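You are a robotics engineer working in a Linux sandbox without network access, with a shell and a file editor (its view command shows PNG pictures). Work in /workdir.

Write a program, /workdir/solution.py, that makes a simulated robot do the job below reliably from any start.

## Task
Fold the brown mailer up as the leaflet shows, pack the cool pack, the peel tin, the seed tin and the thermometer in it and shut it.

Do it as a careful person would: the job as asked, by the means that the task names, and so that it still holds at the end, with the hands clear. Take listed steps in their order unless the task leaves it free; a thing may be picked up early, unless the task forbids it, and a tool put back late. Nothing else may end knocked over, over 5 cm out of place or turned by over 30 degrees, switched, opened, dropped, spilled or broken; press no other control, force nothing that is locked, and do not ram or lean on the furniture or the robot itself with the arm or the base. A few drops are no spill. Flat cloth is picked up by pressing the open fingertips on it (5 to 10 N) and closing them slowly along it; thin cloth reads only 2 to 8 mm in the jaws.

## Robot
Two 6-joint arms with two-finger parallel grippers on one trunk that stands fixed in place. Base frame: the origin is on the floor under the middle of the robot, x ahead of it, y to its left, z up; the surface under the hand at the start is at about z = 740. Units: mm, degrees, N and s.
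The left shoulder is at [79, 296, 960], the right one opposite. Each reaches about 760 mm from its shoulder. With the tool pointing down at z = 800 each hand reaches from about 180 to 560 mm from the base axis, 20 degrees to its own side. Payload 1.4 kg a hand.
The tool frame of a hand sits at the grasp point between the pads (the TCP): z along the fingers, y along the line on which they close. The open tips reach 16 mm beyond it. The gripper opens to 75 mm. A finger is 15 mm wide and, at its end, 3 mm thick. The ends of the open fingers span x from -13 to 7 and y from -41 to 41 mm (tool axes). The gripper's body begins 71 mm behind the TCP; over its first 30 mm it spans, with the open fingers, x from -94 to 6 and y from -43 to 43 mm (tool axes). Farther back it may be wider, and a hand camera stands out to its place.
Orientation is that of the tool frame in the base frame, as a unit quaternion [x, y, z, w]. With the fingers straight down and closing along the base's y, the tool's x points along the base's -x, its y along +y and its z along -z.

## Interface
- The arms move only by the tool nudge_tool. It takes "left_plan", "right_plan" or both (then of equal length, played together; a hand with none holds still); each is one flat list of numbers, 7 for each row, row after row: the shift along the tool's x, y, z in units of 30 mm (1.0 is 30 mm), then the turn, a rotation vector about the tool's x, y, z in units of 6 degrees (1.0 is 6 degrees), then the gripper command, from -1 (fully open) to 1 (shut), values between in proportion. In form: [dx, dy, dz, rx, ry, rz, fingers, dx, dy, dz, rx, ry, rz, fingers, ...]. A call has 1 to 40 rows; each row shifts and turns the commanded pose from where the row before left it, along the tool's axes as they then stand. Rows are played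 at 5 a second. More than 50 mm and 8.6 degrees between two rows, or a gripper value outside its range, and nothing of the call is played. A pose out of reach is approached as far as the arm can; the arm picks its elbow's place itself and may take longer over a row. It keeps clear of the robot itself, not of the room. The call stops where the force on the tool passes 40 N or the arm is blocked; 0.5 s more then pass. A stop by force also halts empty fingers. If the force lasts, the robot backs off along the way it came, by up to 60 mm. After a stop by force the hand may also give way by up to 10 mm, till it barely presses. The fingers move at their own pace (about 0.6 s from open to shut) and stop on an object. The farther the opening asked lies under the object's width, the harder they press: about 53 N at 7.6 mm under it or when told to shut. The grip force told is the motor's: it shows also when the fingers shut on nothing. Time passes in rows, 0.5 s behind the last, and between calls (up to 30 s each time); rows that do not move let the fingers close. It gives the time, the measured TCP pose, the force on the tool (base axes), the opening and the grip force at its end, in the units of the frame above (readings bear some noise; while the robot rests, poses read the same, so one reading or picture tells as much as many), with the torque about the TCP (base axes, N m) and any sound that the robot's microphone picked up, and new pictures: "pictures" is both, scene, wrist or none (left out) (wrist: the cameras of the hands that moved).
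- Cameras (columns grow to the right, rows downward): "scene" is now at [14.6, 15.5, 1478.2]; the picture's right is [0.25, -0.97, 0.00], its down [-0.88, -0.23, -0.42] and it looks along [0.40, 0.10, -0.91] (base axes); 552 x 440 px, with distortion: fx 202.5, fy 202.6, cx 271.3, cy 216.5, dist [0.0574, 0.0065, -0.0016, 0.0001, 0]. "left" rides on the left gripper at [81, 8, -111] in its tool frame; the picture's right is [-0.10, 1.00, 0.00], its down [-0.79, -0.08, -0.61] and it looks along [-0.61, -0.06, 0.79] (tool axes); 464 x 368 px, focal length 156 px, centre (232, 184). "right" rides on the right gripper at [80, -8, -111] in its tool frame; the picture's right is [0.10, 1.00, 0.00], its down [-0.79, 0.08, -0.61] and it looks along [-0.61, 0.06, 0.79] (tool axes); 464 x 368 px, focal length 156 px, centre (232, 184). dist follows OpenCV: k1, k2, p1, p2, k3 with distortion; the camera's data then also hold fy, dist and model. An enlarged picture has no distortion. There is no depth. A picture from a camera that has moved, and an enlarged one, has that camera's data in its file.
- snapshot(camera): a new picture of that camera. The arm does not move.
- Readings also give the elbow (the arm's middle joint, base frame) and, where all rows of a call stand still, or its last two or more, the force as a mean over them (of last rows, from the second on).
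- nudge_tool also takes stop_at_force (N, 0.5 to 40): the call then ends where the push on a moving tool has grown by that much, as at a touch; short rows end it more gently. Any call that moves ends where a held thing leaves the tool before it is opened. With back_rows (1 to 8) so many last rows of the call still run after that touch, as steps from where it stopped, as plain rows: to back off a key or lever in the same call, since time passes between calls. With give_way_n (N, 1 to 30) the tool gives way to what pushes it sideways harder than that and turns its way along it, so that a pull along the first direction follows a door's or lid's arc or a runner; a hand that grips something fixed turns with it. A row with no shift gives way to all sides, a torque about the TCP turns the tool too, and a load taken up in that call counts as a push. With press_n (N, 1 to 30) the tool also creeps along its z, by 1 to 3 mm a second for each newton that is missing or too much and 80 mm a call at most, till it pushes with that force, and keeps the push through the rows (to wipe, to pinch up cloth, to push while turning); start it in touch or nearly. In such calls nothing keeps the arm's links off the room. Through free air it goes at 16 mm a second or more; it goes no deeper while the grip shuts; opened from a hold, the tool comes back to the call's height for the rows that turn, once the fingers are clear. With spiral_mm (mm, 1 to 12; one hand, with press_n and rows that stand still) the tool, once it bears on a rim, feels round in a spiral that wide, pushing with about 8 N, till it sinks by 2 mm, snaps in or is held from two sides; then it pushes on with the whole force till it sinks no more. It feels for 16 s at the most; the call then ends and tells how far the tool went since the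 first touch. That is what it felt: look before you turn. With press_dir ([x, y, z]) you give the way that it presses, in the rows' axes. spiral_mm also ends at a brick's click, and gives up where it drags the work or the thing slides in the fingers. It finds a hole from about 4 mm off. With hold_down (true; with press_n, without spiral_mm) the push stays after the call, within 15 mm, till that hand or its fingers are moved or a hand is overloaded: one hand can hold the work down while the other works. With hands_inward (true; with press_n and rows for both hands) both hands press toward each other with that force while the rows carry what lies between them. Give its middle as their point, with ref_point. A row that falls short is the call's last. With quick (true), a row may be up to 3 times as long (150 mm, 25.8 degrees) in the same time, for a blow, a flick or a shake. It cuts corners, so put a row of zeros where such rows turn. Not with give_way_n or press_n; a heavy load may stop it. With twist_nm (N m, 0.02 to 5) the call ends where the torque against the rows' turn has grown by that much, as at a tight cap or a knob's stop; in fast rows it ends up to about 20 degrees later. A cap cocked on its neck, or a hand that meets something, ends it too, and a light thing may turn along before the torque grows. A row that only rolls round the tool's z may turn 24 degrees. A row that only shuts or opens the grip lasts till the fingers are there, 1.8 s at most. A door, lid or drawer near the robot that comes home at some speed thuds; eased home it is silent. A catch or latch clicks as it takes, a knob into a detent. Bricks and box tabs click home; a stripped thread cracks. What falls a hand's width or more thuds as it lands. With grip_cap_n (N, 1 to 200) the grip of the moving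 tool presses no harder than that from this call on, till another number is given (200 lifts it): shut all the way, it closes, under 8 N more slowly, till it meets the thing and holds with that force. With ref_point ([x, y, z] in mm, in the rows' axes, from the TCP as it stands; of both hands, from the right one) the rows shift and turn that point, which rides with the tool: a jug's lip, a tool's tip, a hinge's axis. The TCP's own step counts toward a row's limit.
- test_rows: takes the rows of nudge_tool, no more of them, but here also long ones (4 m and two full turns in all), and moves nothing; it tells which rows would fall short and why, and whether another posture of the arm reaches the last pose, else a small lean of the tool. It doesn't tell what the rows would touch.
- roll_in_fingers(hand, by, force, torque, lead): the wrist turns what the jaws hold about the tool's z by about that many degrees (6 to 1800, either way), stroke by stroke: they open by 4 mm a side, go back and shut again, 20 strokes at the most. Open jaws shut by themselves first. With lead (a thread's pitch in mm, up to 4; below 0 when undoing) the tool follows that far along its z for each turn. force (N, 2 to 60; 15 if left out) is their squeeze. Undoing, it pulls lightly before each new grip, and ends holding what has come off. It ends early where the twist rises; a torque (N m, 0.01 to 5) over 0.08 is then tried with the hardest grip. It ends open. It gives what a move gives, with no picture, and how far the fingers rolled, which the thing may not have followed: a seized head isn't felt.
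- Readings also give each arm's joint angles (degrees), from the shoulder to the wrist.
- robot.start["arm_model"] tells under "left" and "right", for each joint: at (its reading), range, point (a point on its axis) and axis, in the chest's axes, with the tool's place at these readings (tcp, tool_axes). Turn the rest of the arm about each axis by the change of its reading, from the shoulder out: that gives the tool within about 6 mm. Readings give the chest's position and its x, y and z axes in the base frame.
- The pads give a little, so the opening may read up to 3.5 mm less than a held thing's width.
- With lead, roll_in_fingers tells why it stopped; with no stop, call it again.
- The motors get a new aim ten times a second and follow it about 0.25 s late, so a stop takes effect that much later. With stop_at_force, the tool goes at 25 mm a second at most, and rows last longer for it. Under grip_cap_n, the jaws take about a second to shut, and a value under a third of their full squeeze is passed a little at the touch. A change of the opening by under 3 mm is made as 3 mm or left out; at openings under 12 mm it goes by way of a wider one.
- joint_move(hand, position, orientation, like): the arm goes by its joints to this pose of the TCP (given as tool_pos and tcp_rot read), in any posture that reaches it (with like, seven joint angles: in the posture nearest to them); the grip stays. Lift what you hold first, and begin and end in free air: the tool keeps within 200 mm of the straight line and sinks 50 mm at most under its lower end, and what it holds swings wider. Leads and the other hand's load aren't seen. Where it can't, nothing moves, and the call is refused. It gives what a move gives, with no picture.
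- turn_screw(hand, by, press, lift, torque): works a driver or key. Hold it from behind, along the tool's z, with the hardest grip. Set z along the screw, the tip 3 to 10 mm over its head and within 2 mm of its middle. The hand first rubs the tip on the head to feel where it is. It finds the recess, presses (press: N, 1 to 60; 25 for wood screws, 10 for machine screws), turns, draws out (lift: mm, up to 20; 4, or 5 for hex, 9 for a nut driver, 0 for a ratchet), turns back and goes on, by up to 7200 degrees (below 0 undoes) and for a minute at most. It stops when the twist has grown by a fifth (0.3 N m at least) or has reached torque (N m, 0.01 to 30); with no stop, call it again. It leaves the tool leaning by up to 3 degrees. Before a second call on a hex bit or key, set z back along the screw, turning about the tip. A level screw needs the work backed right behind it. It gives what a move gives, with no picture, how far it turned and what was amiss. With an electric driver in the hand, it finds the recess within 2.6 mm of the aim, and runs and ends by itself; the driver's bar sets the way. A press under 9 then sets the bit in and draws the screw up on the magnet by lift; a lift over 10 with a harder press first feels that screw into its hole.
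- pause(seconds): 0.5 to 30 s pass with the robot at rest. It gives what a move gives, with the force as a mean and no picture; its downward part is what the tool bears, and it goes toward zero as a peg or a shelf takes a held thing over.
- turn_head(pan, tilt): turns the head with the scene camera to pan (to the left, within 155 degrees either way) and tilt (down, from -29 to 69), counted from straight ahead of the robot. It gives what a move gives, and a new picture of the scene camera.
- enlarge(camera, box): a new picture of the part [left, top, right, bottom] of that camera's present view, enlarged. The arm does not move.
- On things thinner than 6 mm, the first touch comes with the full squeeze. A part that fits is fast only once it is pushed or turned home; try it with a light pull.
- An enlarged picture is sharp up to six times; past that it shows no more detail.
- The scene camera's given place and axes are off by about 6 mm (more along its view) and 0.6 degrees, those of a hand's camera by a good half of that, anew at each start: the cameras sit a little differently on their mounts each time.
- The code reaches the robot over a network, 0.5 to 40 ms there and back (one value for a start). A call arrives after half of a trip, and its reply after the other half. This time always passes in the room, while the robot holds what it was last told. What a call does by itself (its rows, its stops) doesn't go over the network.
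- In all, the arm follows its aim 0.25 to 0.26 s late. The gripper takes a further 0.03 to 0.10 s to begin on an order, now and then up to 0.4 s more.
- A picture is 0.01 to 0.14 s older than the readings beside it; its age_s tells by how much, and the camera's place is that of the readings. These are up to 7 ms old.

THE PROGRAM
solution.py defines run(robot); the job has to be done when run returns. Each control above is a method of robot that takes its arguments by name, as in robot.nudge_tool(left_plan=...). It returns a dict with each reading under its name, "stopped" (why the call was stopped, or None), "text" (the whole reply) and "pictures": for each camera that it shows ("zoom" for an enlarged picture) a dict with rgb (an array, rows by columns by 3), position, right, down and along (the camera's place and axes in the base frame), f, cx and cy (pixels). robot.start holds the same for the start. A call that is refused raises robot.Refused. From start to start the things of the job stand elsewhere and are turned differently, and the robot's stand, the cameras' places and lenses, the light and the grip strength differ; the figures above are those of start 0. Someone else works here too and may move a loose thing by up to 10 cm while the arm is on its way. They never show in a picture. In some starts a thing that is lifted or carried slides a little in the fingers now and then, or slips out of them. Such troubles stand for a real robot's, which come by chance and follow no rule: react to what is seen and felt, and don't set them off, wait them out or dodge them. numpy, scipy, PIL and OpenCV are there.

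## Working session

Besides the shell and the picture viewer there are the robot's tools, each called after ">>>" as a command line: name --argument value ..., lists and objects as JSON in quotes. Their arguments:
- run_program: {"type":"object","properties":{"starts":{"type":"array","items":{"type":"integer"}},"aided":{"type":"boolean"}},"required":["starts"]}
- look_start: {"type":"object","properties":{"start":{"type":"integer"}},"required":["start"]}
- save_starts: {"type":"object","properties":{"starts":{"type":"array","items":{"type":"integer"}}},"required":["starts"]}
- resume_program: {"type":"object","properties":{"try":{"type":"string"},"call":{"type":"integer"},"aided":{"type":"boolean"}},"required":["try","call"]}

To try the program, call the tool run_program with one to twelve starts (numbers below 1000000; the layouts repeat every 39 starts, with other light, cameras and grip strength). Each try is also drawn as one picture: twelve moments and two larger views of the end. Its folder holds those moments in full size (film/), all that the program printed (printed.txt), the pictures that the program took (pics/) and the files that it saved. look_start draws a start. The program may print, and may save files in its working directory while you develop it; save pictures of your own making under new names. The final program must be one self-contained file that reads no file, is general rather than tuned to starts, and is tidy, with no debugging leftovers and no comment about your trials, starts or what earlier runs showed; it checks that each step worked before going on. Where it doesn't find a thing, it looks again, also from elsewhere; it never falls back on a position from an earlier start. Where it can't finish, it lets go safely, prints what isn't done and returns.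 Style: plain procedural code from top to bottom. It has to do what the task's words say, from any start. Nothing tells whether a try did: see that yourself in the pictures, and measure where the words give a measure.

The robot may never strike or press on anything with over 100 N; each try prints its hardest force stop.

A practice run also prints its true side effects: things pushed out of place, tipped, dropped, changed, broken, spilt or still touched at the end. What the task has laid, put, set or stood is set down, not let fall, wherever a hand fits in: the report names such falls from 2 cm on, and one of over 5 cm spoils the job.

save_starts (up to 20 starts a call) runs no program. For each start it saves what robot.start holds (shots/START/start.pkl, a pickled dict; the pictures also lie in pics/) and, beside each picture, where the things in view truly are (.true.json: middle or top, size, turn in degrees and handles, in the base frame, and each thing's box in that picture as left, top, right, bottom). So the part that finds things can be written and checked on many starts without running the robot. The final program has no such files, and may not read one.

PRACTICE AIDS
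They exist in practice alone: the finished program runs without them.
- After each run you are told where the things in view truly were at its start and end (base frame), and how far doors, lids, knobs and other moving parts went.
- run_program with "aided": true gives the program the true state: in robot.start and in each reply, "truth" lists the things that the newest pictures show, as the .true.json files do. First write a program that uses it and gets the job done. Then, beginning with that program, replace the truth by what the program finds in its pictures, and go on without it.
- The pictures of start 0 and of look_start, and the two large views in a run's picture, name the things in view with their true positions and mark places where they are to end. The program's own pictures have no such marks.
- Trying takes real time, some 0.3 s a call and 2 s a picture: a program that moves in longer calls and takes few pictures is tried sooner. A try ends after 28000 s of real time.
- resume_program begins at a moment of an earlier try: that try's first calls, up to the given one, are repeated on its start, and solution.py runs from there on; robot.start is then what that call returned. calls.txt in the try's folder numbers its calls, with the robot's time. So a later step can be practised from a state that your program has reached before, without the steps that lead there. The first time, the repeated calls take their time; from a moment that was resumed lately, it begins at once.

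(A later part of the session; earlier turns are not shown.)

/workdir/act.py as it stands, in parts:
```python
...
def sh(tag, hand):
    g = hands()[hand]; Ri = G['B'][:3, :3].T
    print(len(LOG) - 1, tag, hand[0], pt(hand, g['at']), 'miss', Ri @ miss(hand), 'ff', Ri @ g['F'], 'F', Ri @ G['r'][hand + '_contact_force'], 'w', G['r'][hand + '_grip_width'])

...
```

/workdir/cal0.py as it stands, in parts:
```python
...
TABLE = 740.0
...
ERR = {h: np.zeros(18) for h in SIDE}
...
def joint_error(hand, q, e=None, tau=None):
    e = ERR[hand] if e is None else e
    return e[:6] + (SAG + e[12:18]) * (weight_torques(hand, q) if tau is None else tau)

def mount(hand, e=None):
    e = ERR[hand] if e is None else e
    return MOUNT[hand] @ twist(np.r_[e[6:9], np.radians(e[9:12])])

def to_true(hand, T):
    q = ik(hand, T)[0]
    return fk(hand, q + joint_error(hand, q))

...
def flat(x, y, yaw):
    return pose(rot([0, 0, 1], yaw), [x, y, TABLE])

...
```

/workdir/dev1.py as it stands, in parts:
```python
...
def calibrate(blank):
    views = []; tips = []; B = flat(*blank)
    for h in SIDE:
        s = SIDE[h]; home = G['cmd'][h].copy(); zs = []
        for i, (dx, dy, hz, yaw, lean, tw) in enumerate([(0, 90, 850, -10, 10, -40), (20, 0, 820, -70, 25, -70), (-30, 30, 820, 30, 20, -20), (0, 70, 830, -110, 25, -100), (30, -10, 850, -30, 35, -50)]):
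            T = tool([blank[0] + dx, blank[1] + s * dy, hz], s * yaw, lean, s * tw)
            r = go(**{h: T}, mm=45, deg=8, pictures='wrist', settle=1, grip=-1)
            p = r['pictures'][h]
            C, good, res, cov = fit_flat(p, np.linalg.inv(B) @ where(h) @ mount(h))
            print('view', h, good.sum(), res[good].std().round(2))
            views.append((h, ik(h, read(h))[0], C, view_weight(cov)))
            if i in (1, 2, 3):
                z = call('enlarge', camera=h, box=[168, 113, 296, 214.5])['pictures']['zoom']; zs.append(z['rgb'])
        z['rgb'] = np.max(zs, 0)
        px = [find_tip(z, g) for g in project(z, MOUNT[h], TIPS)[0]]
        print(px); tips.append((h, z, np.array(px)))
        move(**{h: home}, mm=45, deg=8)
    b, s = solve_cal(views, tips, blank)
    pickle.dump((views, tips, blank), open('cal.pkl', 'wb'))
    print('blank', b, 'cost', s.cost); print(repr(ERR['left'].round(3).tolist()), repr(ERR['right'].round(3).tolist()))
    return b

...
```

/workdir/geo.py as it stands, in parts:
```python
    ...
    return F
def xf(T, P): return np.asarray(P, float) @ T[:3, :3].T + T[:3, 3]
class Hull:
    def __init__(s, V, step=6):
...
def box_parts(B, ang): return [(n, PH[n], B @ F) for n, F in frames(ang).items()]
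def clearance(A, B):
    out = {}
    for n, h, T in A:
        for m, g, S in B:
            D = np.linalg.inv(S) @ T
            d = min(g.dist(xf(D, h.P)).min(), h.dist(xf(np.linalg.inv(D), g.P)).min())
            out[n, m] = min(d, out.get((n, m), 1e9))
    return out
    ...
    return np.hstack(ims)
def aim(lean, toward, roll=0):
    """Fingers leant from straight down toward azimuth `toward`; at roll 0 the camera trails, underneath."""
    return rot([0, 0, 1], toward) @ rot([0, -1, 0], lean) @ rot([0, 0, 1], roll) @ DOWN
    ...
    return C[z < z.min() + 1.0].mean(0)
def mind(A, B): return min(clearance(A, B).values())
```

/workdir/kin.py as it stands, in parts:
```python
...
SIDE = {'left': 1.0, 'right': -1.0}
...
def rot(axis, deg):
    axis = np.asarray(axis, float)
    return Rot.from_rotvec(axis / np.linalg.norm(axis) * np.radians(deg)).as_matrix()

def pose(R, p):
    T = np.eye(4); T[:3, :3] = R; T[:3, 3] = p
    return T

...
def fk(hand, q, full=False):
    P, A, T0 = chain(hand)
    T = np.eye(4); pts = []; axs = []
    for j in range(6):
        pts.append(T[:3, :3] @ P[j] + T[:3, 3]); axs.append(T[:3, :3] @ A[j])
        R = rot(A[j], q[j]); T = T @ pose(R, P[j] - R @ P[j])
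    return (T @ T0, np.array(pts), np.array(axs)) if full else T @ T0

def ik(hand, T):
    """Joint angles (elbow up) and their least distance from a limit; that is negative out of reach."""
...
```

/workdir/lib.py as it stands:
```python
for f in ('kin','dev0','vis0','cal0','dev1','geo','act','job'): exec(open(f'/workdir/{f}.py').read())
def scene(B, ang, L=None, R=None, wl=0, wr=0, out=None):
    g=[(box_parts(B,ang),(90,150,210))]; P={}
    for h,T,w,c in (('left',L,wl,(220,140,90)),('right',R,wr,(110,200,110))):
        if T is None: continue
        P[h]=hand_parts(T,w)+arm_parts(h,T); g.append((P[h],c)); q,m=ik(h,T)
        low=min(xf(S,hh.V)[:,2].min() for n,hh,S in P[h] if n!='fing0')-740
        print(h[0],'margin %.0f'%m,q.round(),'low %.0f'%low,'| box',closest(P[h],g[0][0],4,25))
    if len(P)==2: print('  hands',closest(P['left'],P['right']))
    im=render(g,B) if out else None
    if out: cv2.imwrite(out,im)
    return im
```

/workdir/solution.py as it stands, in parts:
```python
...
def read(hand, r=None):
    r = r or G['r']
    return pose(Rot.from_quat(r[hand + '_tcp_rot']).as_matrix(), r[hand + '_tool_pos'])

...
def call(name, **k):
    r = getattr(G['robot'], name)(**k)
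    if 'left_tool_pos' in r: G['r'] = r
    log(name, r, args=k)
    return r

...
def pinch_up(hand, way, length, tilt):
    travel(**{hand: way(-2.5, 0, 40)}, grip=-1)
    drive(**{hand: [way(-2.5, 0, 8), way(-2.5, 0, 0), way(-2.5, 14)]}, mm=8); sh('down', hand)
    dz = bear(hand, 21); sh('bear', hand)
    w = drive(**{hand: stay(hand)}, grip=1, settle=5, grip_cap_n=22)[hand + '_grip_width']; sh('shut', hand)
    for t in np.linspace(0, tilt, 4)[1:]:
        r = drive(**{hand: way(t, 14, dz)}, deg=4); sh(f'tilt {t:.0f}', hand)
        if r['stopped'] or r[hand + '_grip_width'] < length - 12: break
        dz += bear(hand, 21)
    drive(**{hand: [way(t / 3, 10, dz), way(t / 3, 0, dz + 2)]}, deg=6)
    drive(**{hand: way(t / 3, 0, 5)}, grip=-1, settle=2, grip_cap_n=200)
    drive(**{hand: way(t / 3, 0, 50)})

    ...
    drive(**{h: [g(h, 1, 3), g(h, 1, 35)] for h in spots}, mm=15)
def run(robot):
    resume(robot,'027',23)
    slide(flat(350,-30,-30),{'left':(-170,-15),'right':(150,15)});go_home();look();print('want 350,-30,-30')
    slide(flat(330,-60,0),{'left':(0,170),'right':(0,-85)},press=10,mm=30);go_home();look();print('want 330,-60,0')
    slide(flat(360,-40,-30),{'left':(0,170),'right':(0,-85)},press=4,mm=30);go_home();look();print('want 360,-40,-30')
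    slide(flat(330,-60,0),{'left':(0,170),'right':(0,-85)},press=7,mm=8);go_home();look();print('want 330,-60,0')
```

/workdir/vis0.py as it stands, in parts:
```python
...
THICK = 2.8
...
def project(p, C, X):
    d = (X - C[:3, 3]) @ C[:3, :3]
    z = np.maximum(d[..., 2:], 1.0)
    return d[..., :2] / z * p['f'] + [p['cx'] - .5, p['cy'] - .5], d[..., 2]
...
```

```bash
cd /workdir && mkdir -p old && cp dev0.py dev1.py act.py job.py old/
cat > motion.py <<'EOF'
G = {}
UP = np.array([0, 0, 1.0])
DOWN = np.diag([-1.0, 1.0, -1.0])
TIP = np.array([0, 0, 16.0])
STIFF = np.array([200, 330, 250, 27, 30, 10.]) * np.pi / 180
PLAY = np.array([.12, .3, .12, .55, .6, .55])
CORNERS = np.array([(x, y, z) for x, z in ((6, 16), (-92, -56), (-94, -101), (97, -96), (97, -130), (-80, -200), (-8, -200)) for y in (-30, 30)], float)

def sn(a): return np.sin(np.radians(a))
def cs(a): return np.cos(np.radians(a))
def xf(T, P): return np.asarray(P, float) @ T[:3, :3].T + T[:3, 3]
def shift(p): return pose(np.eye(3), p)
def inv(T): return np.linalg.inv(T)
def norm(v): return np.linalg.norm(v)
def axes(z, x=None, y=None):
    z = np.array(z, float) / norm(z)
    x = np.cross(y, z) if x is None else np.array(x, float)
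    x -= z * (x @ z); x /= norm(x)
    return np.array([x, np.cross(z, x), z]).T
def aim(lean, toward, roll=0):
    """Fingers leant from straight down toward azimuth `toward`; at roll 0 the camera trails, underneath."""
    return rot(UP, toward) @ rot([0, -1, 0], lean) @ rot(UP, roll) @ DOWN
def between(A, B, t):
    rv = Rot.from_matrix(A[:3, :3].T @ B[:3, :3]).as_rotvec()
    return pose(A[:3, :3] @ Rot.from_rotvec(rv * t).as_matrix(), A[:3, 3] + t * (B[:3, 3] - A[:3, 3]))
def gap(A, B):
    return norm(A[:3, 3] - B[:3, 3]), np.degrees(Rot.from_matrix(A[:3, :3].T @ B[:3, :3]).magnitude())
def lowest(R, w=0):
    C = np.array([(x, y, 16) for x in (-6, 6.5) for y in (-w / 2 - 3, w / 2 + 3)]); z = C @ R[2]
    return C[z < z.min() + 1.0].mean(0)
def room(hand, T):
    """How far the pose is from the arm's limits and from the robot's stand, in degrees or the like."""
    P = xf(T, CORNERS)
    return min(ik(hand, T)[1], np.maximum(P[:, 0] - 162, P[:, 2] - 885).min() / 2)

def call(name, **k):
    r = getattr(G['robot'], name)(**k)
    if 'left_tool_pos' in r: G['r'] = r
    log(name, r, args=k)
    return r
def read(hand): return pose(Rot.from_quat(G['r'][hand + '_tcp_rot']).as_matrix(), G['r'][hand + '_tool_pos'])
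def where(hand): return to_true(hand, read(hand))
def force(hand): return np.array(G['r'][hand + '_contact_force'], float)
def width(hand): return G['r'][hand + '_grip_width']
def take_stock(hand):
    """The hand's aim is where it is now."""
    G[hand].update(cmd=read(hand), T=where(hand), F=np.zeros(3), q=ik(hand, read(hand))[0])
def begin(robot):
    G.update(robot=robot, r=robot.start)
    for h in SIDE:
        G[h] = dict(at=TIP, w=75, lag=np.zeros(6), adrift=True); take_stock(h)

def world(R, p, point=TIP, F=(0, 0, 0), w=0):
    """A goal: tool axes R, tool point `point` at p, pushing with F, jaws w apart."""
    return dict(T=pose(R, np.array(p, float) - R @ point), F=np.array(F, float), at=np.array(point, float), w=w)
def moved(g, T): return dict(g, T=T @ g['T'], F=T[:3, :3] @ g['F'])
def goal(*a, **k): return moved(world(*a, **k), G['B'])
def stay(hand, **k): return dict({n: G[hand][n] for n in ('T', 'F', 'at', 'w')}, **k)
def back_off(g, mm, up=0): return dict(moved(g, shift(up * UP - mm * g['T'][:3, 2])), F=np.zeros(3))
def blend(hand, a, b, t, free):
    g = {k: a[k] + t * (b[k] - a[k]) for k in ('F', 'at', 'w')}
    if free and t < 1:
        qa, qb = ik(hand, a['T'])[0], ik(hand, b['T'])[0]
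        return dict(g, T=fk(hand, qa + t * (qb - qa)), w=b['w'])
    return dict(g, T=between(a['T'] @ shift(a['at']), b['T'] @ shift(b['at']), t) @ shift(-g['at']))
def command(hand, g):
    """The pose to ask for, allowing for the joints' errors, softness and friction."""
    H = G[hand]; q = ik(hand, g['T'])[0]; _, P, A = fk(hand, q, True)
    tau = (np.cross((xf(g['T'], g['at']) - P) / 1e3, g['F']) * A).sum(1)
    q = q - joint_error(hand, q)
    H['lag'] = np.clip(H['lag'] + (q - H['q']) / .4, -1, 1); H['q'] = q
    return fk(hand, q + tau / STIFF + PLAY * H['lag'])
def drive(mm=30, deg=7, settle=0, free=False, pictures=None, **k):
    """Takes the hands named through their goals together; tells whether they got through without a stop."""
    ways = {h: k.pop(h) for h in SIDE if h in k}
    ways = {h: w if isinstance(w, list) else [w] for h, w in ways.items()}
    rows = {h: [] for h in ways}; G['free'] = free
    for i in range(max(map(len, ways.values()))):
        to = {h: w[min(i, len(w) - 1)] for h, w in ways.items()}; n = 1
        for h, g in to.items():
            d, a = gap(G[h]['T'], g['T'])
            n = max(n, int(np.ceil(max(d / mm, a / deg, norm(g['F'] - G[h]['F']) / 8))))
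            if room(h, g['T']) < 0: print('UNREACHABLE', len(LOG), h, g['T'][:3, 3], ik(h, g['T']), room(h, g['T']))
        for j in range(n):
            gs = {h: blend(h, G[h], g, (j + 1) / n, free) for h, g in to.items()}
            ends = {h: command(h, g) for h, g in gs.items()}
            parts = int(max(max(np.divide(gap(G[h]['cmd'], T), (48, 8.4))) for h, T in ends.items())) + 1
            for h, T in ends.items():
                D = between(np.eye(4), inv(G[h]['cmd']) @ T, 1); A = np.eye(4); G[h]['cmd'] = T
                for m in range(parts):
                    B = between(np.eye(4), D, (m + 1) / parts); E = inv(A) @ B; A = B
                    rows[h].append([*E[:3, 3] / 30, *np.degrees(Rot.from_matrix(E[:3, :3]).as_rotvec()) / 6, np.clip(1 - gs[h]['w'] / 37.5, -1, 1)])
        for h, g in to.items(): G[h].update(g)
    for r in rows.values(): r += [[0] * 6 + r[-1][6:]] * settle
    n = max(map(len, rows.values()))
    for i in range(0, n, 40):
        plans = {h + '_plan': [float(x) for row in r[i:i + 40] for x in row] for h, r in rows.items()}
        if pictures and i + 40 >= n: plans['pictures'] = pictures
        r = call('nudge_tool', **plans, **k)
        for h in SIDE:
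            if r['stopped'] or h + ' hand out of reach' in r['text']:
                take_stock(h); G[h]['adrift'] = True
        if r['stopped']: return False
    return True
def travel(**k): return drive(42, 7.5, free=True, **k)
def miss(hand): return xf(G[hand]['T'], G[hand]['at']) - xf(where(hand), G[hand]['at'])
def give(hand):
    """mm per N at the hand's working point."""
    g = G[hand]; _, P, A = fk(hand, ik(hand, g['T'])[0], True)
    J = np.cross(A, xf(g['T'], g['at']) - P)
    return J.T @ (J / (STIFF * 180 / np.pi)[:, None]) / 1e3
def insist(hand, tol=2.0, times=3, most=15):
    """Pushes harder, up to `most`, until the working point is where it is meant to be."""
    for i in range(times):
        if norm(miss(hand)) < tol: break
        F = G[hand]['F'] + np.linalg.solve(give(hand), miss(hand)) * .9
        drive(**{hand: stay(hand, F=F * min(1, most / norm(F)))})
def bear(hand, want, tol=3.5, times=2):
    """Corrects the height of the aim until the hand presses down with `want`; returns by how much."""
    total = 0
    for i in range(times):
        e = force(hand)[2] - want
        if abs(e) < tol: break
        dz = np.clip(e / 2.2, -5, 5); total += dz
        drive(**{hand: moved(stay(hand), shift(dz * UP))})
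    return total
def home(hand, w=75): return world(aim(20, -35 * SIDE[hand]), [295, 310 * SIDE[hand], 890], w=w)
def go_home(*hands):
    hands = hands or tuple(SIDE)
    travel(**{h: home(h, G[h]['w']) for h in hands})
    for h in hands:
        if G[h]['adrift']:
            T = G[h]['cmd']; G[h]['adrift'] = False
            call('joint_move', hand=h, position=T[:3, 3].tolist(), orientation=Rot.from_matrix(T[:3, :3]).as_quat().tolist(), like=G['r'][h + '_joint angles'])
EOF
cat > dev0.py <<'EOF'
import pickle, time, cv2, glob
np.set_printoptions(precision=1, suppress=True, linewidth=160)
LOG = []
def strip(b):
    if isinstance(b, dict): return {x: strip(y) for x, y in b.items() if x != 'rgb' and not callable(y)}
    return b
def log(kind, r, **k):
    d = {a: b for a, b in r.items() if a not in ('pictures', 'arm_model')}
    d['pics'] = strip(r.get('pictures', {})); d['kind'] = kind; d.update(k); d['n'] = len(LOG)
    d['G'] = strip({a: b for a, b in G.items() if a not in ('robot', 'r')}); d['ERR'] = ERR
    for c, p in r.get('pictures', {}).items(): cv2.imwrite(f'L{len(LOG):03d}_{c}.png', p['rgb'][..., ::-1])
    if r.get('stopped'): print('STOPPED', len(LOG), r['stopped'][:90])
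    if kind == 'nudge_tool':
        for l in r['text'].split('\n'):
            if not l.startswith(('time', 'left_', 'right_', 'chest', 'head', 'left joints', 'right joints', 'stops so far', 'stopped in')): print('   NOTE', len(LOG), l[:200])
    LOG.append(0); pickle.dump(d, open('log.pkl', 'ab'))
def entries(name):
    f = open(glob.glob(f'/workdir/runs/{name}*/log.pkl')[0], 'rb'); out = []
    while True:
        try: e = pickle.load(f)
        except EOFError: return out
        out += e if isinstance(e, list) else [e]
def resume(robot, name, n):
    L = [e for e in entries(name) if e['n'] == n][-1]
    G.update(L['G']); G['robot'] = robot; G['r'] = robot.start
    if 'left' not in G:
        for h in SIDE: G[h] = dict(G['H'][h], cmd=G['cmd'][h], w=(1 - G['grip'][h]) * 37.5, adrift=True)
    for h in SIDE: ERR[h][:] = L['ERR'][h]
    LOG.extend([0] * n); log('start', robot.start)
def mark(tag):
    log('mark', G['r']); LOG.pop(); print('MARK', tag, len(LOG) - 1)
def sh(tag, hand):
    g = G[hand]; Ri = G['B'][:3, :3].T
    print(len(LOG) - 1, tag, hand[0], xf(inv(G['B']) @ where(hand), g['at']), 'miss', Ri @ miss(hand), 'ff', Ri @ g['F'], 'F', Ri @ force(hand), 'w', width(hand))
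def zoom(X, w=60):
    p = G['scene']
    d = np.array(X) - p['position']; q = np.array([d @ p['right'], d @ p['down']]) / (d @ p['along']) * p['f'] + [p['cx'], p['cy']]
    return call('enlarge', camera='scene', box=[q[0] - w, q[1] - w * .797, q[0] + w, q[1] + w * .797])
def hzoom(hand, point=(0, 0, 16), w=40):
    q = project({'f': 156.5, 'cx': 232, 'cy': 184}, mount(hand), np.array(point, float))[0]
    return call('enlarge', camera=hand, box=[q[0] - w, q[1] - w * .793, q[0] + w, q[1] + w * .793])
def truth_state(r):
    ang = {}; B = None
    for t in r.get('truth', []):
        if t['name'] == 'brown mailer': B = (*t['centre'], t['yaw'], t['tilt'])
        if 'now' in t:
            w = t['name'].split()[2:]; s = {'left': 'L', 'right': 'R'}.get(w[0], ''); w = ' '.join(w[bool(s):])
            ang[{'front wall': 'front', 'back wall': 'back', 'tuck flap': 'tuck', 'front ear': 'fear', 'back ear': 'bear', 'outer wall': 'outer', 'inner wall': 'inner', 'wall top': 'top', 'lid wing': 'wing'}.get(w, w) + s] = t['now']
    return B, ang
def peek(tag='', w=60):
    B, ang = truth_state(zoom(xf(G['B'], [0, 20, 50]), w))
    print(len(LOG) - 1, tag, 'box', B, ' '.join(f'{n}:{a:.0f}' for n, a in sorted(ang.items()) if abs(a) > 1.5))
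    return B, ang
def look(tag='', w=70):
    B, ang = peek(tag, w)
    if B: G['B'] = flat(*(np.array([B[0], B[1], B[3]]) + G['dB']))
    G.setdefault('ang', {}).update(ang)
EOF
python3 - <<'EOF'
s=open('geo.py').read()
s=s.replace("def xf(T, P): return np.asarray(P, float) @ T[:3, :3].T + T[:3, 3]\n","")
i=s.index('def aim('); j=s.index('def mind(')
open('geo.py','w').write(s[:i]+s[j:])
s=open('lib.py').read()
open('lib.py','w').write(s.replace("('kin','dev0','vis0','cal0','dev1','geo','act','job')","('kin','motion','dev0','vis0','cal0','geo','job')"))
EOF
cat > mk.sh <<'EOF'
#!/bin/bash
cd /workdir; cat kin.py motion.py dev0.py vis0.py cal0.py geo.py job.py "$@" > solution.py; python3 dry.py 2>&1 | tail -${N:-14}
EOF
cat > dry.py <<'EOF'
import sys,os,glob,pickle,re,io,contextlib
src=open('/workdir/solution.py').read(); os.chdir('/workdir/tmp'); S={}; exec(src.replace("pickle.dump(d, open('log.pkl', 'ab'))","pass"),S)
import numpy as np
Rot=S['Rot']; G=S['G']
m=re.search(r"resume\(robot, ?'(\d+)', ?(\d+)\)",src.split('def run(')[-1])
if not m: sys.exit()
LL=[e for e in S['entries'](m[1]) if 0<=e['n']<=int(m[2])]
L=[e for e in LL if 'left_tool_pos' in e][-1]; g=LL[-1]['G']
class R:
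    class Refused(Exception): pass
    def __init__(s):
        s.start=s.r={k:v for k,v in L.items() if k not in('G','ERR','cmd','pics','kind','n','args','truth')}; s.T={h:(g[h]['cmd'] if h in g else g['cmd'][h]).copy() for h in S['SIDE']}; s.n=int(m[2]); s.r['pictures']={}
    def out(s):
        s.n+=1; s.r=dict(s.r,stopped=None,text='time')
        for h,T in s.T.items():
            T=S['to_read'](h,G[h]['T']); s.r[h+'_tool_pos']=T[:3,3].tolist(); s.r[h+'_tcp_rot']=Rot.from_matrix(T[:3,:3]).as_quat().tolist(); s.r[h+'_contact_force']=-G[h]['F']*1.35
        return s.r
    def nudge_tool(s,**k):
        s.r=dict(s.r); worst={}; n=max(len(k.get(h+'_plan',[])) for h in s.T)//7; near=(99,)
        for i in range(n):
            for h in s.T:
                if h+'_plan' not in k: continue
                r=np.array(k[h+'_plan'][7*i:7*i+7])
                if np.linalg.norm(r[:3])*30>50 or np.linalg.norm(r[3:6])*6>8.6: print('!! row too long',s.n+1,r,file=sys.stderr)
                s.T[h]=s.T[h]@S['pose'](Rot.from_rotvec(np.radians(r[3:6]*6)).as_matrix(),r[:3]*30); s.r[h+'_grip_width']=(1-r[6])*37.5 if k.get('grip_cap_n',200)>100 and not (r[6]==1 and s.r[h+'_grip_width']==55) else 55
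                mg=S['room'](h,s.T[h])
                if mg<worst.get(h,(2,))[0]: worst[h]=(round(mg),S['ik'](h,s.T[h])[0].round().tolist())
            if i%3==0 or i==n-1:
                P={h:S['hand_parts'](S['to_true'](h,s.T[h]),s.r[h+'_grip_width']) for h in s.T}
                if np.linalg.norm(s.T['left'][:3,3]-s.T['right'][:3,3])<330:
                    c=S['clearance'](*[P[h]+S['arm_parts'](h,s.T[h])[1:] for h in P]); a=min(c,key=c.get); near=min(near,(round(c[a]),a,i))
                for h in P:
                    if G.get('free') and h+'_plan' in k:
                        c=S['clearance'](P[h]+S['arm_parts'](h,s.T[h]),S['box_parts'](G['B'],G.get('ang',{}))); a=min(c,key=c.get)
                        if c[a]<worst.get(h+'box',(6,))[0]: worst[h+'box']=(round(c[a]),a,i)
                    z=min((S['xf'](T,hh.V)[:,2].min()-740,nm) for nm,hh,T in P[h] if nm[:4]!='fing')
                    if z[0]<5 and h+'_plan' in k: worst[h+'low']=(round(z[0]),z[1])
        if near[0]<10: worst['hands']=near
        if worst: print('!!',s.n+1,worst,file=sys.stderr)
        return s.out()
    def __getattr__(s,a): return lambda **k: s.out()
S['DRY']=True
o=io.StringIO()
with contextlib.redirect_stdout(o if len(sys.argv)<2 else sys.stdout): r=R(); S['run'](r)
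print('dry run ok, calls',r.n)
EOF
cat > job.py <<'EOF'
MIDDLE = np.array([0, 60, THICK])
def pose2(B): return np.array([B[0, 3], B[1, 3], np.degrees(np.arctan2(B[1, 0], B[0, 0]))])
def placed(A, B, t): return between(A @ shift(MIDDLE), B @ shift(MIDDLE), t) @ shift(-MIDDLE)
def upright(hand, p, lean=0, roll=0): return aim(lean, np.degrees(np.arctan2(p[1] - 300 * SIDE[hand], p[0] - 60)), roll)
def slide(B, spots, press=7):
    A = G['B']; dz = {h: 0 for h in spots}
    def g(h, t, z=0, f=0, pull=0):
        p = xf(placed(A, B, t), [*spots[h], THICK]); d = xf(placed(A, B, t + .01), [*spots[h], THICK]) - p
        return world(upright(h, p), p + UP * (z + dz[h]), TIP, f * (pull * d / norm(d) - UP))
    travel(**{h: g(h, 0, 35) for h in spots})
    drive(**{h: [g(h, 0, 7), g(h, 0), g(h, 0, 0, press)] for h in spots}, mm=10)
    for h in spots: dz[h] += bear(h, press + 3)
    drive(**{h: [g(h, t, 0, press, 1.0) for t in np.linspace(0, 1, 6)] for h in spots}, mm=20)
    drive(**{h: [g(h, 1, 3), g(h, 1, 35)] for h in spots}, mm=15)
    G['B'] = B

def flap_axes(out, a):
    d = np.array([*out, 0.0])
    return cs(a) * d + sn(a) * UP, cs(a) * UP - sn(a) * d
def toward_robot(): return G['B'][:3, :3].T @ [-1, 0, 0]
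def pinch_up(hand, crease, out, length, tilt=36):
    """One fingertip in the crease, the other on the flap's edge; the hand tilts and takes the flap up."""
    c, d = np.array([*crease, THICK]), np.array([*out, 0.0])
    def way(t, f=0, z=0, w=75):
        e, n = flap_axes(out, t); R = axes(-n, x=toward_robot())
        return goal(R, c - d + UP * z, (0, -np.sign(R[:, 1] @ e) * (length / 2 + 1), 16), -f * UP, w)
    travel(**{hand: way(-2.5, 0, 40)})
    drive(**{hand: [way(-2.5, 0, 8), way(-2.5), way(-2.5, 14)]}, mm=8)
    dz = bear(hand, 21); sh('bear', hand)
    drive(**{hand: way(-2.5, 14, dz, 0)}, settle=5, grip_cap_n=22); sh('shut', hand)
    for t in np.linspace(0, tilt, 4)[1:]:
        ok = drive(**{hand: way(t, 14, dz, 0)}, deg=4); sh(f'tilt {t:.0f}', hand)
        if not ok or width(hand) < length - 12: break
        dz += bear(hand, 21)
    peek('pinched')
    drive(**{hand: [way(t / 3, 10, dz, 0), way(t / 3, 0, dz + 2, 0)]}, deg=6)
    drive(**{hand: way(t / 3, 0, 5)}, settle=2, grip_cap_n=200)
    drive(**{hand: way(t / 3, 0, 50)})

def hold(hand, R, spot, press=22):
    g = lambda z, f: goal(R, [*spot, THICK + z], lowest(R), -f * UP)
    travel(**{hand: back_off(g(40, 0), 60)})
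    drive(**{hand: g(10, 0)}, mm=20)
    drive(**{hand: [g(0, 0), g(0, press - 6)]}, mm=5); bear(hand, press); sh('hold', hand)
def let_go(hand, mm=60, up=40):
    g = stay(hand)
    drive(**{hand: [back_off(g, 0, 4), back_off(g, mm, up)]}, mm=25)
def poke(crease, out, r, z, lean, F=(0, 0), w=0):
    """Fingers that point in over a crease; the upper one's tip is r outside the crease and z above the table."""
    d = np.array([*out, 0.0]); R = axes(-sn(lean) * d - cs(lean) * UP, x=toward_robot())
    return goal(R, [*crease, 0] + r * d + z * UP, (0, -(w / 2 + 3) * np.sign(R[:, 1] @ d), 16), F[0] * d + F[1] * UP, w)
def on_flap(crease, out, a, r, lean, f=0):
    return poke(crease, out, r * cs(a) + 1.4 * sn(a), 1.4 + r * sn(a) - 1.4 * cs(a), lean, (-f * sn(a), f * cs(a)))
def overfold(hand, crease, out, start, lean, peak=136):
    """Pushes a long wall on from `start` to past upright, and lets it come back."""
    way = lambda a: on_flap(crease, out, a, 46, np.interp(a, [60, 110], [lean, 40]), 1 + a / 20)
    drive(**{hand: [way(a) for a in np.linspace(start, peak, 9)]}, mm=10); sh('peak', hand)
    insist(hand); sh('insist', hand); peek('peak')
    drive(**{hand: [dict(way(a), F=way(a)['F'] * (a - 70) / 70) for a in (120, 100, 80, 65)]}, mm=15)
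    drive(**{hand: back_off(stay(hand), 40, 20)})
def fold_back(holder, hand):
    c, out = (0, 56.5), (0, 1)
    hold(holder, axes([0, sn(60), -cs(60)], x=toward_robot()), (0, -15))
    travel(**{hand: poke(c, out, 250, 50, 57)})
    drive(**{hand: [poke(c, out, 234, 10, 57), poke(c, out, 202, 10, 57)]}, mm=10); sh('under', hand); peek('under')
    drive(**{hand: [poke(c, out, r, z, 57) for r, z in ((194, 55), (172, 105), (128, 150))]}, mm=20); peek('up')
    drive(**{hand: [poke(c, out, r, z, 57, (-2, 1)) for r, z in ((108, 112), (68, 80), (39, 43))]}, mm=15); sh('down', hand); peek('down')
    overfold(hand, c, out, 55, 57)
    let_go(holder)
def fold_front(holder, hand):
    c, out = (0, -56.5), (0, -1)
    hold(holder, aim(10, 0, 0) if toward_robot()[0] < 0 else aim(10, 180, 0), (0, 18))
    travel(**{hand: poke(c, out, 85, 50, 50)})
    drive(**{hand: [poke(c, out, 70, 10, 50), poke(c, out, 44, 10, 50)]}, mm=10); sh('under', hand); peek('under')
    overfold(hand, c, out, 20, 50)
    let_go(holder, 100, 80)
EOF
cat > e6.py <<'EOF'
def run(robot):
    resume(robot,'030',47);go_home();sh('home','left');look()
    slide(flat(350,-60,4),{'left':(0,170),'right':(0,-85)});go_home();look();mark('placed')
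    pinch_up('left',(0,224),(0,1),52.5);go_home('left');look();mark('tuck')
    fold_back('right','left');G['ang'].update(back=74,lid=8,tuck=15);go_home();look();mark('back')
    pinch_up('right',(-30,-56.5),(0,-1),58);go_home('right');look();mark('front pinched')
    fold_front('left','right');G['ang'].update(front=74);go_home();look();mark('front')
EOF
./mk.sh e6.py
```

```text
!! 72 {'rightlow': (-12, 'body')}
!! 84 {'rightlow': (-2, 'body')}
!! 99 {'leftbox': (-22, ('body', 'tuck'), 9)}
dry run ok, calls 111
```

```bash
cd /workdir && cat > t6.py <<'EOF'
exec(open('/workdir/lib.py').read())
for x,y in ((350,-42),(300,-42),(400,-42),(300,100),(350,200)):
  for lean in (0,10,25,40):
    print(x,y,lean,[int(room('left',world(aim(lean,-20),[x,y,z])['T'])) for z in (800,850,900,950,980,1010)])
EOF
python3 t6.py
```

```text
350 -42 0 [19, 13, 0, -16, -18, -21]
350 -42 10 [32, 30, 19, 6, -4, -15]
350 -42 25 [18, 25, 37, 31, 24, 16]
350 -42 40 [9, 9, 20, 44, 47, 40]
300 -42 0 [18, 21, 10, -2, -16, -23]
300 -42 10 [9, 29, 24, 13, 5, -5]
300 -42 25 [0, 12, 37, 33, 26, 18]
300 -42 40 [-15, -4, 19, 44, 45, 38]
400 -42 0 [2, -4, -11, -21, -28, -36]
400 -42 10 [22, 15, 6, -7, -11, -19]
400 -42 25 [43, 43, 35, 24, 15, 7]
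400 -42 40 [34, 34, 34, 45, 45, 36]
300 100 0 [18, 34, 23, 12, 5, -1]
300 100 10 [9, 29, 34, 23, 16, 9]
300 100 25 [0, 12, 37, 39, 33, 26]
300 100 40 [-15, -4, 19, 44, 49, 42]
350 200 0 [43, 34, 24, 13, 6, -1]
350 200 10 [32, 34, 35, 24, 17, 10]
350 200 25 [18, 25, 37, 41, 34, 27]
350 200 40 [9, 9, 20, 43, 49, 45]
```

```bash
cd /workdir && python3 - <<'EOF'
s=open('job.py').read()
s=s.replace('''def hold(hand, R, spot, press=22):
    g = lambda z, f: goal(R, [*spot, THICK + z], lowest(R), -f * UP)
    travel(**{hand: back_off(g(40, 0), 60)})
''','''def above(hand, g, height):
    """The goal lifted to that height over the table, leant forward as far as the arm needs."""
    p = xf(g['T'], TIP); p[2] = TABLE + height
    side = np.cross(p - [60, 300 * SIDE[hand], 0], UP) * [1, 1, 0]
    return max((world(rot(side, a) @ g['T'][:3, :3], p, w=g['w']) for a in range(0, 41, 5)), key=lambda o: min(room(hand, o['T']), 8))
def hop(hand, g, height=250):
    travel(**{hand: [above(hand, stay(hand), height), above(hand, g, height)]})
    drive(**{hand: g}, mm=35)
def hold(hand, R, spot, press=22, height=0):
    g = lambda z, f: goal(R, [*spot, THICK + z], lowest(R), -f * UP)
    if height: hop(hand, g(40, 0), height)
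    else: travel(**{hand: back_off(g(40, 0), 60)})
''')
s=s.replace("hold(holder, axes([0, sn(60), -cs(60)], x=toward_robot()), (0, -15))","hold(holder, axes([0, sn(56), -cs(56)], x=toward_robot()), (0, -20))")
s=s.replace("(0, 18))","(0, 18), height=250)").replace("let_go(holder, 100, 80)","let_go(holder, 40, 40); hop(holder, home(holder))")
open('job.py','w').write(s)
EOF
./mk.sh e6.py
```

```text
!! 72 {'rightlow': (-5, 'body')}
!! 84 {'rightlow': (3, 'body')}
dry run ok, calls 114
```

>>> resume_program --try "030_start24" --call 47 --aided true

```text
start 24: the program ran to its end; ended at 204 s after 77 calls; force stops 0; side effects: none; picture: runs/031_start24/film.png
truly, at the start (base frame, mm): brown mailer middle [415.0, -8.0, 741.0], turned -72.0 degrees; cool pack middle [483.0, 480.0, 749.0], turned -146.0 degrees; brown mailer inside top [419.0, -6.0, 743.0], turned -72.0 degrees; peel tin middle [507.0, 230.0, 749.0], turned -20.0 degrees; seed tin middle [605.0, -152.0, 749.0], turned -138.0 degrees; thermometer middle [508.0, -346.0, 748.0], turned -20.0 degrees; brown mailer right front ear middle [372.0, -143.0, 741.0], turned to -0.0 degrees (shut 90.0, open 0.0); brown mailer left inner wall middle [357.0, 170.0, 741.0], turned to 0.0 degrees (shut 90.0, open 0.0); brown mailer right inner wall middle [474.0, -185.0, 741.0], turned to 0.0 degrees (shut 90.0, open 0.0); brown mailer right wall top middle [464.0, -155.0, 741.0], turned to 0.0 degrees (shut 90.0, open 0.0); brown mailer left wall top middle [367.0, 139.0, 741.0], turned to 0.0 degrees (shut 90.0, open 0.0); brown mailer right outer wall middle [454.0, -124.0, 741.0], turned to -0.0 degrees (shut 90.0, open 0.0)
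truly, at the end (base frame, mm): brown mailer middle [337.0, -30.0, 742.0], turned -2.0 degrees; cool pack middle [483.0, 480.0, 749.0], turned -146.0 degrees; brown mailer inside top [337.0, -26.0, 743.0], turned -2.0 degrees; peel tin middle [488.0, 257.0, 749.0], turned -55.0 degrees; seed tin middle [605.0, -152.0, 749.0], turned -138.0 degrees; thermometer middle [508.0, -346.0, 748.0], turned -20.0 degrees; brown mailer tuck flap middle [347.0, 219.0, 742.0], turned to 0.3 degrees (shut 90.0, open 0.0); brown mailer left lid wing middle [241.0, 144.0, 742.0], turned to 0.6 degrees (shut 90.0, open 0.0); brown mailer lid middle [344.0, 139.0, 742.0], turned to -0.1 degrees (shut 90.0, open 0.0); brown mailer front wall middle [334.0, -95.0, 769.0], turned to 72.9 degrees (shut 90.0, open 0.0); brown mailer left front ear middle [220.0, -90.0, 768.0], turned to -0.0 degrees (shut 90.0, open 0.0); brown mailer right lid wing middle [447.0, 136.0, 742.0], turned to 0.5 degrees (shut 90.0, open 0.0); brown mailer right front ear middle [449.0, -99.0, 768.0], turned to 0.0 degrees (shut 90.0, open 0.0); brown mailer left back ear middle [226.0, 58.0, 742.0], turned to 0.4 degrees (shut 90.0, open 0.0); brown mailer back wall middle [340.0, 55.0, 742.0], turned to 0.1 degrees (shut 90.0, open 0.0); brown mailer left outer wall middle [215.0, -25.0, 741.0], turned to -0.4 degrees (shut 90.0, open 0.0)
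truly, parts that move: brown mailer right front ear turns from 90 (shut) to 0 (open) degrees: -0 at the start, -0 to 0.4 on the way, 0 at the end; brown mailer left inner wall turns from 90 (shut) to 0 (open) degrees: 0 at the start, 0 to 0.5 on the way, 0.1 at the end; brown mailer right inner wall turns from 90 (shut) to 0 (open) degrees: 0 at the start, -0.1 to 0 on the way, -0.1 at the end; brown mailer right wall top turns from 90 (shut) to 0 (open) degrees: 0 at the start, 0 to 0.6 on the way, 0 at the end; brown mailer left wall top turns from 90 (shut) to 0 (open) degrees: 0 at the start, -0.4 to 0 on the way, -0.2 at the end; brown mailer right outer wall turns from 90 (shut) to 0 (open) degrees: -0 at the start, -0.1 to 0.6 on the way, 0.1 at the end; brown mailer left outer wall turns from 90 (shut) to 0 (open) degrees: -0 at the start, -0.5 to -0 on the way, -0.4 at the end; brown mailer left back ear turns from 90 (shut) to 0 (open) degrees: 0 at the start, 0 to 0.4 on the way, 0.4 at the end
50 home l [-184.7  301.4  150.2] miss [ 3.1  1.1 -0.2] ff [0. 0. 0.] F [-1.6 -0.5 -1.2] w 0.0
51  box (334.0, -55.0, 742.0, -7.0, 0) 
57  box (336.0, -56.0, 742.0, -3.0, 0) 
MARK placed 57
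60 bear l [ -1.4 224.4   0.1] miss [ 1.4 -1.4  0.6] ff [  0.   0. -14.] F [-0.1 -0.9 21.7] w 74.6
61 shut l [ -2.5 225.6   0.2] miss [ 2.5 -2.6  0.5] ff [  0.   0. -14.] F [ 0.8  3.4 22.5] w 56.4
62 tilt 12 l [ -2.3 223.   -0. ] miss [ 2.3 -0.   0.7] ff [  0.   0. -14.] F [ 2.  -0.6 15.4] w 37.4
63 pinched box (337.0, -50.0, 742.0, -2.0, 0) 
68  box (338.0, -44.0, 742.0, -2.0, 0) 
MARK tuck 68
73 hold r [ -2.8 -18.8  -2.3] miss [ 2.8 -1.2 -2.9] ff [  0.   0. -16.] F [-0.3 -6.1 17.9] w 0.0
75 under l [  0.3 259.    9.6] miss [-0.3 -0.5  0.4] ff [0. 0. 0.] F [ 3.   3.8 -3.8] w 0.0
76 under box (338.0, -44.0, 741.0, -2.0, 0) 
78 up box (338.0, -44.0, 741.0, -2.0, 0) 
79 down l [-2.7 94.4 44.4] miss [ 2.7  1.1 -1.4] ff [-0. -2.  1.] F [-4.1  1.1  1.6] w 0.0
80 down box (338.0, -44.0, 741.0, -2.0, 0) 
81 peak l [-1.6 21.7 31.9] miss [1.6 2.7 2.4] ff [-0.  -5.4 -5.6] F [-3.1  2.2  3.1] w 0.0
84 insist l [ 1.1 25.4 32.5] miss [-1.1 -1.   1.9] ff [-1.9  5.9  7.7] F [ 3.1 -1.5 -3.2] w 0.0
85 peak box (338.0, -44.0, 741.0, -2.0, 0) 
90  box (338.0, -44.0, 742.0, -2.0, 0) 
MARK back 90
92 bear r [-33.6 -58.7   1.4] miss [3.6 3.2 1.4] ff [  0.   0. -14.] F [ 3.1  2.5 19.8] w 74.6
93 shut r [-34.4 -60.8   1.3] miss [4.4 5.3 1.5] ff [  0.   0. -14.] F [-0.  -4.7 19.6] w 55.1
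94 tilt 12 r [-34.3 -59.3   1.7] miss [4.3 3.8 1.1] ff [  0.   0. -14.] F [-0.1 -3.5 15. ] w 54.9
96 tilt 24 r [-34.3 -58.8   1.4] miss [ 4.3  3.3 -1.3] ff [  0.   0. -14.] F [-0.5 -2.1 16.3] w 53.6
98 tilt 36 r [-34.  -58.4   0.7] miss [ 4.   2.9 -2.8] ff [  0.   0. -14.] F [ 0.8  1.8 17. ] w 53.0
100 pinched box (337.0, -48.0, 741.0, -2.0, 0) front:41
105  box (336.0, -35.0, 742.0, -2.0, 0) front:13
MARK front pinched 105
109 hold l [-0.8 19.1  1. ] miss [ 0.8 -1.1  1.8] ff [  0.   0. -16.] F [ 1.5  0.4 22.2] w 0.0
111 under r [  -5.3 -107.4    5.6] miss [5.3 6.9 4.4] ff [0. 0. 0.] F [  1.3 -12.6   1.5] w 0.0
112 under box (336.0, -35.0, 741.0, -2.0, 0) front:8
113 peak r [ -3.9 -24.8  31.8] miss [3.9 0.5 2.5] ff [ 0.   5.4 -5.6] F [-3.6 -5.2  5.2] w 0.0
116 insist r [ -1.5 -25.5  32.9] miss [1.5 1.1 1.5] ff [2.5 0.8 3. ] F [ 1.3 -1.9 -1.7] w 0.0
117 peak box (337.0, -30.0, 741.0, -2.0, 0) front:133
124  box (337.0, -30.0, 742.0, -2.0, 0) front:73
MARK front 124
```

```bash
cd /workdir && python3 - <<'EOF'
s=open('job.py').read()
i=s.index('def pinch_up('); j=s.index('def above(')
s=s[:i]+'''def pinch_up(hand, crease, out, length, tilt=45, dip=-4.5, cap=22):
    """One fingertip in the crease, the other on the flap's edge; the hand tilts and takes the flap up."""
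    c, d = np.array([*crease, THICK]), np.array([*out, 0.0]); wide = length + 13
    def way(t, f=0, z=0, w=0, share=0):
        e, n = flap_axes(out, t); R = axes(-n, x=toward_robot())
        return goal(R, c + share * length * e + UP * z, (0, np.sign(R[:, 1] @ e) * (share - .5) * length, 16), -f * UP, w)
    level = lambda f, z, w=wide: way(dip, f, z - 1.4 - length / 2 * sn(dip), w, .5)
    travel(**{hand: level(0, 40)})
    drive(**{hand: [level(0, 8), level(0, 0), level(14, 0)]}, mm=8)
    dz = bear(hand, 21)
    drive(**{hand: level(14, dz, 0)}, settle=5, grip_cap_n=cap); sh('shut', hand)
    for t in np.linspace(0, tilt, 2 + int(tilt / 20))[1:]:
        ok = drive(**{hand: way(t, 16, dz)}, deg=6) and width(hand) > length - 9; sh(f'tilt {t:.0f}', hand)
        if not ok: break
        if t < tilt: dz += bear(hand, 21)
    peek('pinched')
    drive(**{hand: [way(t / 2, 10, dz), way(t / 2, 0, 5)]}, deg=6)
    drive(**{hand: way(t / 2, 0, 8, wide)}, settle=1, grip_cap_n=200)
    drive(**{hand: way(t / 2, 0, 50, wide)})
    return ok

'''+s[j:]
open('job.py','w').write(s)
EOF
cat > e6.py <<'EOF'
def run(robot):
    resume(robot,'031',57)
    for dip in (-1,-3,-5,-7,-9):
        print('DIP',dip)
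        pinch_up('left',(0,224),(0,1),52.5,10,dip);look()
        pinch_up('right',(-30,-56.5),(0,-1),58,10,dip);look()
EOF
./mk.sh e6.py
```

```text
dry run ok, calls 147
```

>>> resume_program --try "031_start24" --call 57 --aided true

```text
start 24: the program ran to its end; ended at 254 s after 98 calls; force stops 0; side effects: none; picture: runs/032_start24/film.png
truly, at the start (base frame, mm): brown mailer middle [415.0, -8.0, 741.0], turned -72.0 degrees; cool pack middle [483.0, 480.0, 749.0], turned -146.0 degrees; brown mailer inside top [419.0, -6.0, 743.0], turned -72.0 degrees; peel tin middle [507.0, 230.0, 749.0], turned -20.0 degrees; seed tin middle [605.0, -152.0, 749.0], turned -138.0 degrees; thermometer middle [508.0, -346.0, 748.0], turned -20.0 degrees; brown mailer right front ear middle [372.0, -143.0, 741.0], turned to -0.0 degrees (shut 90.0, open 0.0); brown mailer left inner wall middle [357.0, 170.0, 741.0], turned to 0.0 degrees (shut 90.0, open 0.0); brown mailer right inner wall middle [474.0, -185.0, 741.0], turned to 0.0 degrees (shut 90.0, open 0.0); brown mailer right wall top middle [464.0, -155.0, 741.0], turned to 0.0 degrees (shut 90.0, open 0.0); brown mailer left wall top middle [367.0, 139.0, 741.0], turned to 0.0 degrees (shut 90.0, open 0.0); brown mailer right outer wall middle [454.0, -124.0, 741.0], turned to -0.0 degrees (shut 90.0, open 0.0)
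truly, at the end (base frame, mm): brown mailer middle [319.0, -62.0, 742.0], turned 1.0 degrees; cool pack middle [483.0, 480.0, 749.0], turned -146.0 degrees; brown mailer inside top [319.0, -58.0, 743.0], turned 1.0 degrees; peel tin middle [488.0, 257.0, 749.0], turned -55.0 degrees; seed tin middle [605.0, -152.0, 749.0], turned -138.0 degrees; thermometer middle [508.0, -346.0, 748.0], turned -20.0 degrees; brown mailer tuck flap middle [313.0, 187.0, 742.0], turned to -0.0 degrees (shut 90.0, open 0.0); brown mailer front wall middle [321.0, -147.0, 742.0], turned to 0.0 degrees (shut 90.0, open 0.0); brown mailer lid middle [315.0, 107.0, 742.0], turned to 0.0 degrees (shut 90.0, open 0.0); brown mailer left front ear middle [206.0, -149.0, 741.0], turned to -0.0 degrees (shut 90.0, open 0.0); brown mailer right lid wing middle [418.0, 110.0, 742.0], turned to 0.6 degrees (shut 90.0, open 0.0); brown mailer left outer wall middle [196.0, -65.0, 741.0], turned to -0.6 degrees (shut 90.0, open 0.0); brown mailer left lid wing middle [212.0, 106.0, 742.0], turned to 0.6 degrees (shut 90.0, open 0.0); brown mailer right front ear middle [435.0, -144.0, 742.0], turned to 0.7 degrees (shut 90.0, open 0.0); brown mailer left wall top middle [164.0, -66.0, 741.0], turned to -0.1 degrees (shut 90.0, open 0.0); brown mailer back wall middle [317.0, 23.0, 741.0], turned to -0.0 degrees (shut 90.0, open 0.0)
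truly, parts that move: brown mailer right front ear turns from 90 (shut) to 0 (open) degrees: -0 at the start, -0 to 0.7 on the way, 0.7 at the end; brown mailer left inner wall turns from 90 (shut) to 0 (open) degrees: 0 at the start, 0 to 0 on the way, 0 at the end; brown mailer right inner wall turns from 90 (shut) to 0 (open) degrees: 0 at the start, 0 to 0 on the way, 0 at the end; brown mailer right wall top turns from 90 (shut) to 0 (open) degrees: 0 at the start, 0 to 0 on the way, 0 at the end; brown mailer left wall top turns from 90 (shut) to 0 (open) degrees: 0 at the start, -0.2 to 0 on the way, -0.1 at the end; brown mailer right outer wall turns from 90 (shut) to 0 (open) degrees: -0 at the start, -0 to 0.2 on the way, 0.2 at the end; brown mailer tuck flap turns from 90 (shut) to 0 (open) degrees: 0.4 at the start, -0.2 to 13.6 on the way, -0 at the end; brown mailer front wall turns from 90 (shut) to 0 (open) degrees: 0 at the start, -0.1 to 12.9 on the way, 0 at the end
 1.9] miss [ 4.2 -1.6 -1.4] ff [  0.   0. -16.] F [ 1.4 -2.6 22.2] w 61.1
73 pinched box (338.0, -59.0, 741.0, -2.0, 0) front:13
77  box (338.0, -60.0, 742.0, -2.0, 0) 
DIP -3
80 shut l [ -4.  255.1  -0. ] miss [ 4.  -4.9  1.4] ff [  0.   0. -14.] F [ 3.4  4.2 18.3] w 46.0
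81 tilt 10 l [ -3.6 228.5   1.7] miss [ 3.6 -4.5  1.1] ff [  0.   0. -16.] F [-0.5  3.2 15.3] w 45.8
82 pinched box (338.0, -57.0, 742.0, -2.0, 0) tuck:13
86  box (341.0, -60.0, 742.0, -1.0, 0) 
89 shut r [-33.9 -91.4   0.2] miss [3.9 5.9 1.2] ff [  0.   0. -14.] F [ 0.3 -3.9 19.2] w 54.6
90 tilt 10 r [-34.5 -61.8   2. ] miss [4.5 5.3 0.8] ff [  0.   0. -16.] F [ 1.7 -2.3 18.1] w 54.6
91 pinched box (340.0, -64.0, 742.0, -1.0, 0) front:13
95  box (340.0, -62.0, 742.0, -1.0, 0) 
DIP -5
98 shut l [ -3.6 258.3   0.1] miss [ 3.6 -8.1  1.3] ff [  0.   0. -14.] F [ 3.7  4.5 16.1] w 38.2
99 tilt 10 l [ -2.6 225.2  -0.9] miss [ 2.6 -1.2  3.7] ff [  0.   0. -16.] F [-2.7  1.9  7.6] w 14.0
100 pinched box (337.0, -56.0, 742.0, -2.0, 0) 
104  box (337.0, -52.0, 742.0, -1.0, 0) 
107 shut r [-34.6 -95.7   0.7] miss [ 4.6 10.3  0.7] ff [  0.   0. -14.] F [ 0.4 -6.6 17. ] w 42.1
108 tilt 10 r [-33.7 -59.5  -0.3] miss [3.7 3.  3.1] ff [  0.   0. -16.] F [-0.6 -0.1  7.8] w 22.6
109 pinched box (335.0, -54.0, 742.0, 0.0, 0) 
113  box (335.0, -59.0, 742.0, 1.0, 0) 
DIP -7
116 shut l [ -2.3 261.9  -0.1] miss [  2.3 -11.9   1.5] ff [  0.   0. -14.] F [ 3.9  6.1 19.7] w 29.9
117 tilt 10 l [ -2.1 224.2  -1.4] miss [ 2.1 -0.2  4.2] ff [  0.   0. -16.] F [-1.4  0.7  4.4] w 4.4
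118 pinched box (330.0, -58.0, 741.0, 0.0, 0) 
122  box (330.0, -56.0, 742.0, 0.0, 0) 
127 shut r [-33.9 -99.8   0.6] miss [ 3.9 14.6  0.9] ff [  0.   0. -14.] F [ 1.8 -6.3 22.3] w 32.5
128 tilt 10 r [-32.9 -61.5  -0.9] miss [2.9 5.  3.8] ff [  0.   0. -16.] F [-2.8 -1.4  6.1] w 15.3
129 pinched box (328.0, -56.0, 741.0, 1.0, 0) 
133  box (328.0, -60.0, 741.0, 1.0, 0) 
DIP -9
138 shut l [ -3.9 264.8  -0.3] miss [  3.9 -14.8   1.6] ff [  0.   0. -14.] F [ 1.5  7.3 22.4] w 22.6
139 tilt 10 l [ -3.7 228.2  -1.6] miss [ 3.7 -4.2  4.2] ff [  0.   0. -16.] F [-3.7  3.3  4.2] w 4.2
140 pinched box (321.0, -62.0, 742.0, 0.0, 0) 
144  box (322.0, -61.0, 742.0, 0.0, 0) 
149 shut r [ -33.7 -103.     0.3] miss [ 3.7 17.9  1. ] ff [  0.   0. -14.] F [ 1.9 -6.8 28.5] w 25.5
150 tilt 10 r [-31.9 -63.3  -2.1] miss [1.9 6.8 4.8] ff [  0.   0. -16.] F [0.8 0.1 2.5] w 0.0
151 pinched box (319.0, -62.0, 741.0, 1.0, 0) 
155  box (319.0, -62.0, 742.0, 1.0, 0)
```

```bash
cd /workdir && head -12 runs/032_start24/printed.txt
```

```text
DIP -1
61 shut l [ -2.5 248.8  -0.5] miss [ 2.5  1.4 -0.4] ff [  0.   0. -14.] F [ 0.4  3.1 22.3] w 61.4
62 tilt 10 l [ -4.6 224.7   1.4] miss [ 4.6 -0.7 -0.8] ff [  0.   0. -16.] F [ 4.   0.5 21.5] w 55.1
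63 pinched box (336.0, -56.0, 742.0, -3.0, 0) tuck:14
67  box (338.0, -59.0, 742.0, -2.0, 0) 
71 shut r [-33.1 -83.6   0.1] miss [ 3.1 -1.9 -1. ] ff [  0.   0. -14.] F [ 0.  -4.1 22.4] w 63.7
72 tilt 10 r [-34.2 -54.9   1.9] miss [ 4.2 -1.6 -1.4] ff [  0.   0. -16.] F [ 1.4 -2.6 22.2] w 61.1
73 pinched box (338.0, -59.0, 741.0, -2.0, 0) front:13
77  box (338.0, -60.0, 742.0, -2.0, 0) 
DIP -3
80 shut l [ -4.  255.1  -0. ] miss [ 4.  -4.9  1.4] ff [  0.   0. -14.] F [ 3.4  4.2 18.3] w 46.0
81 tilt 10 l [ -3.6 228.5   1.7] miss [ 3.6 -4.5  1.1] ff [  0.   0. -16.] F [-0.5  3.2 15.3] w 45.8
```

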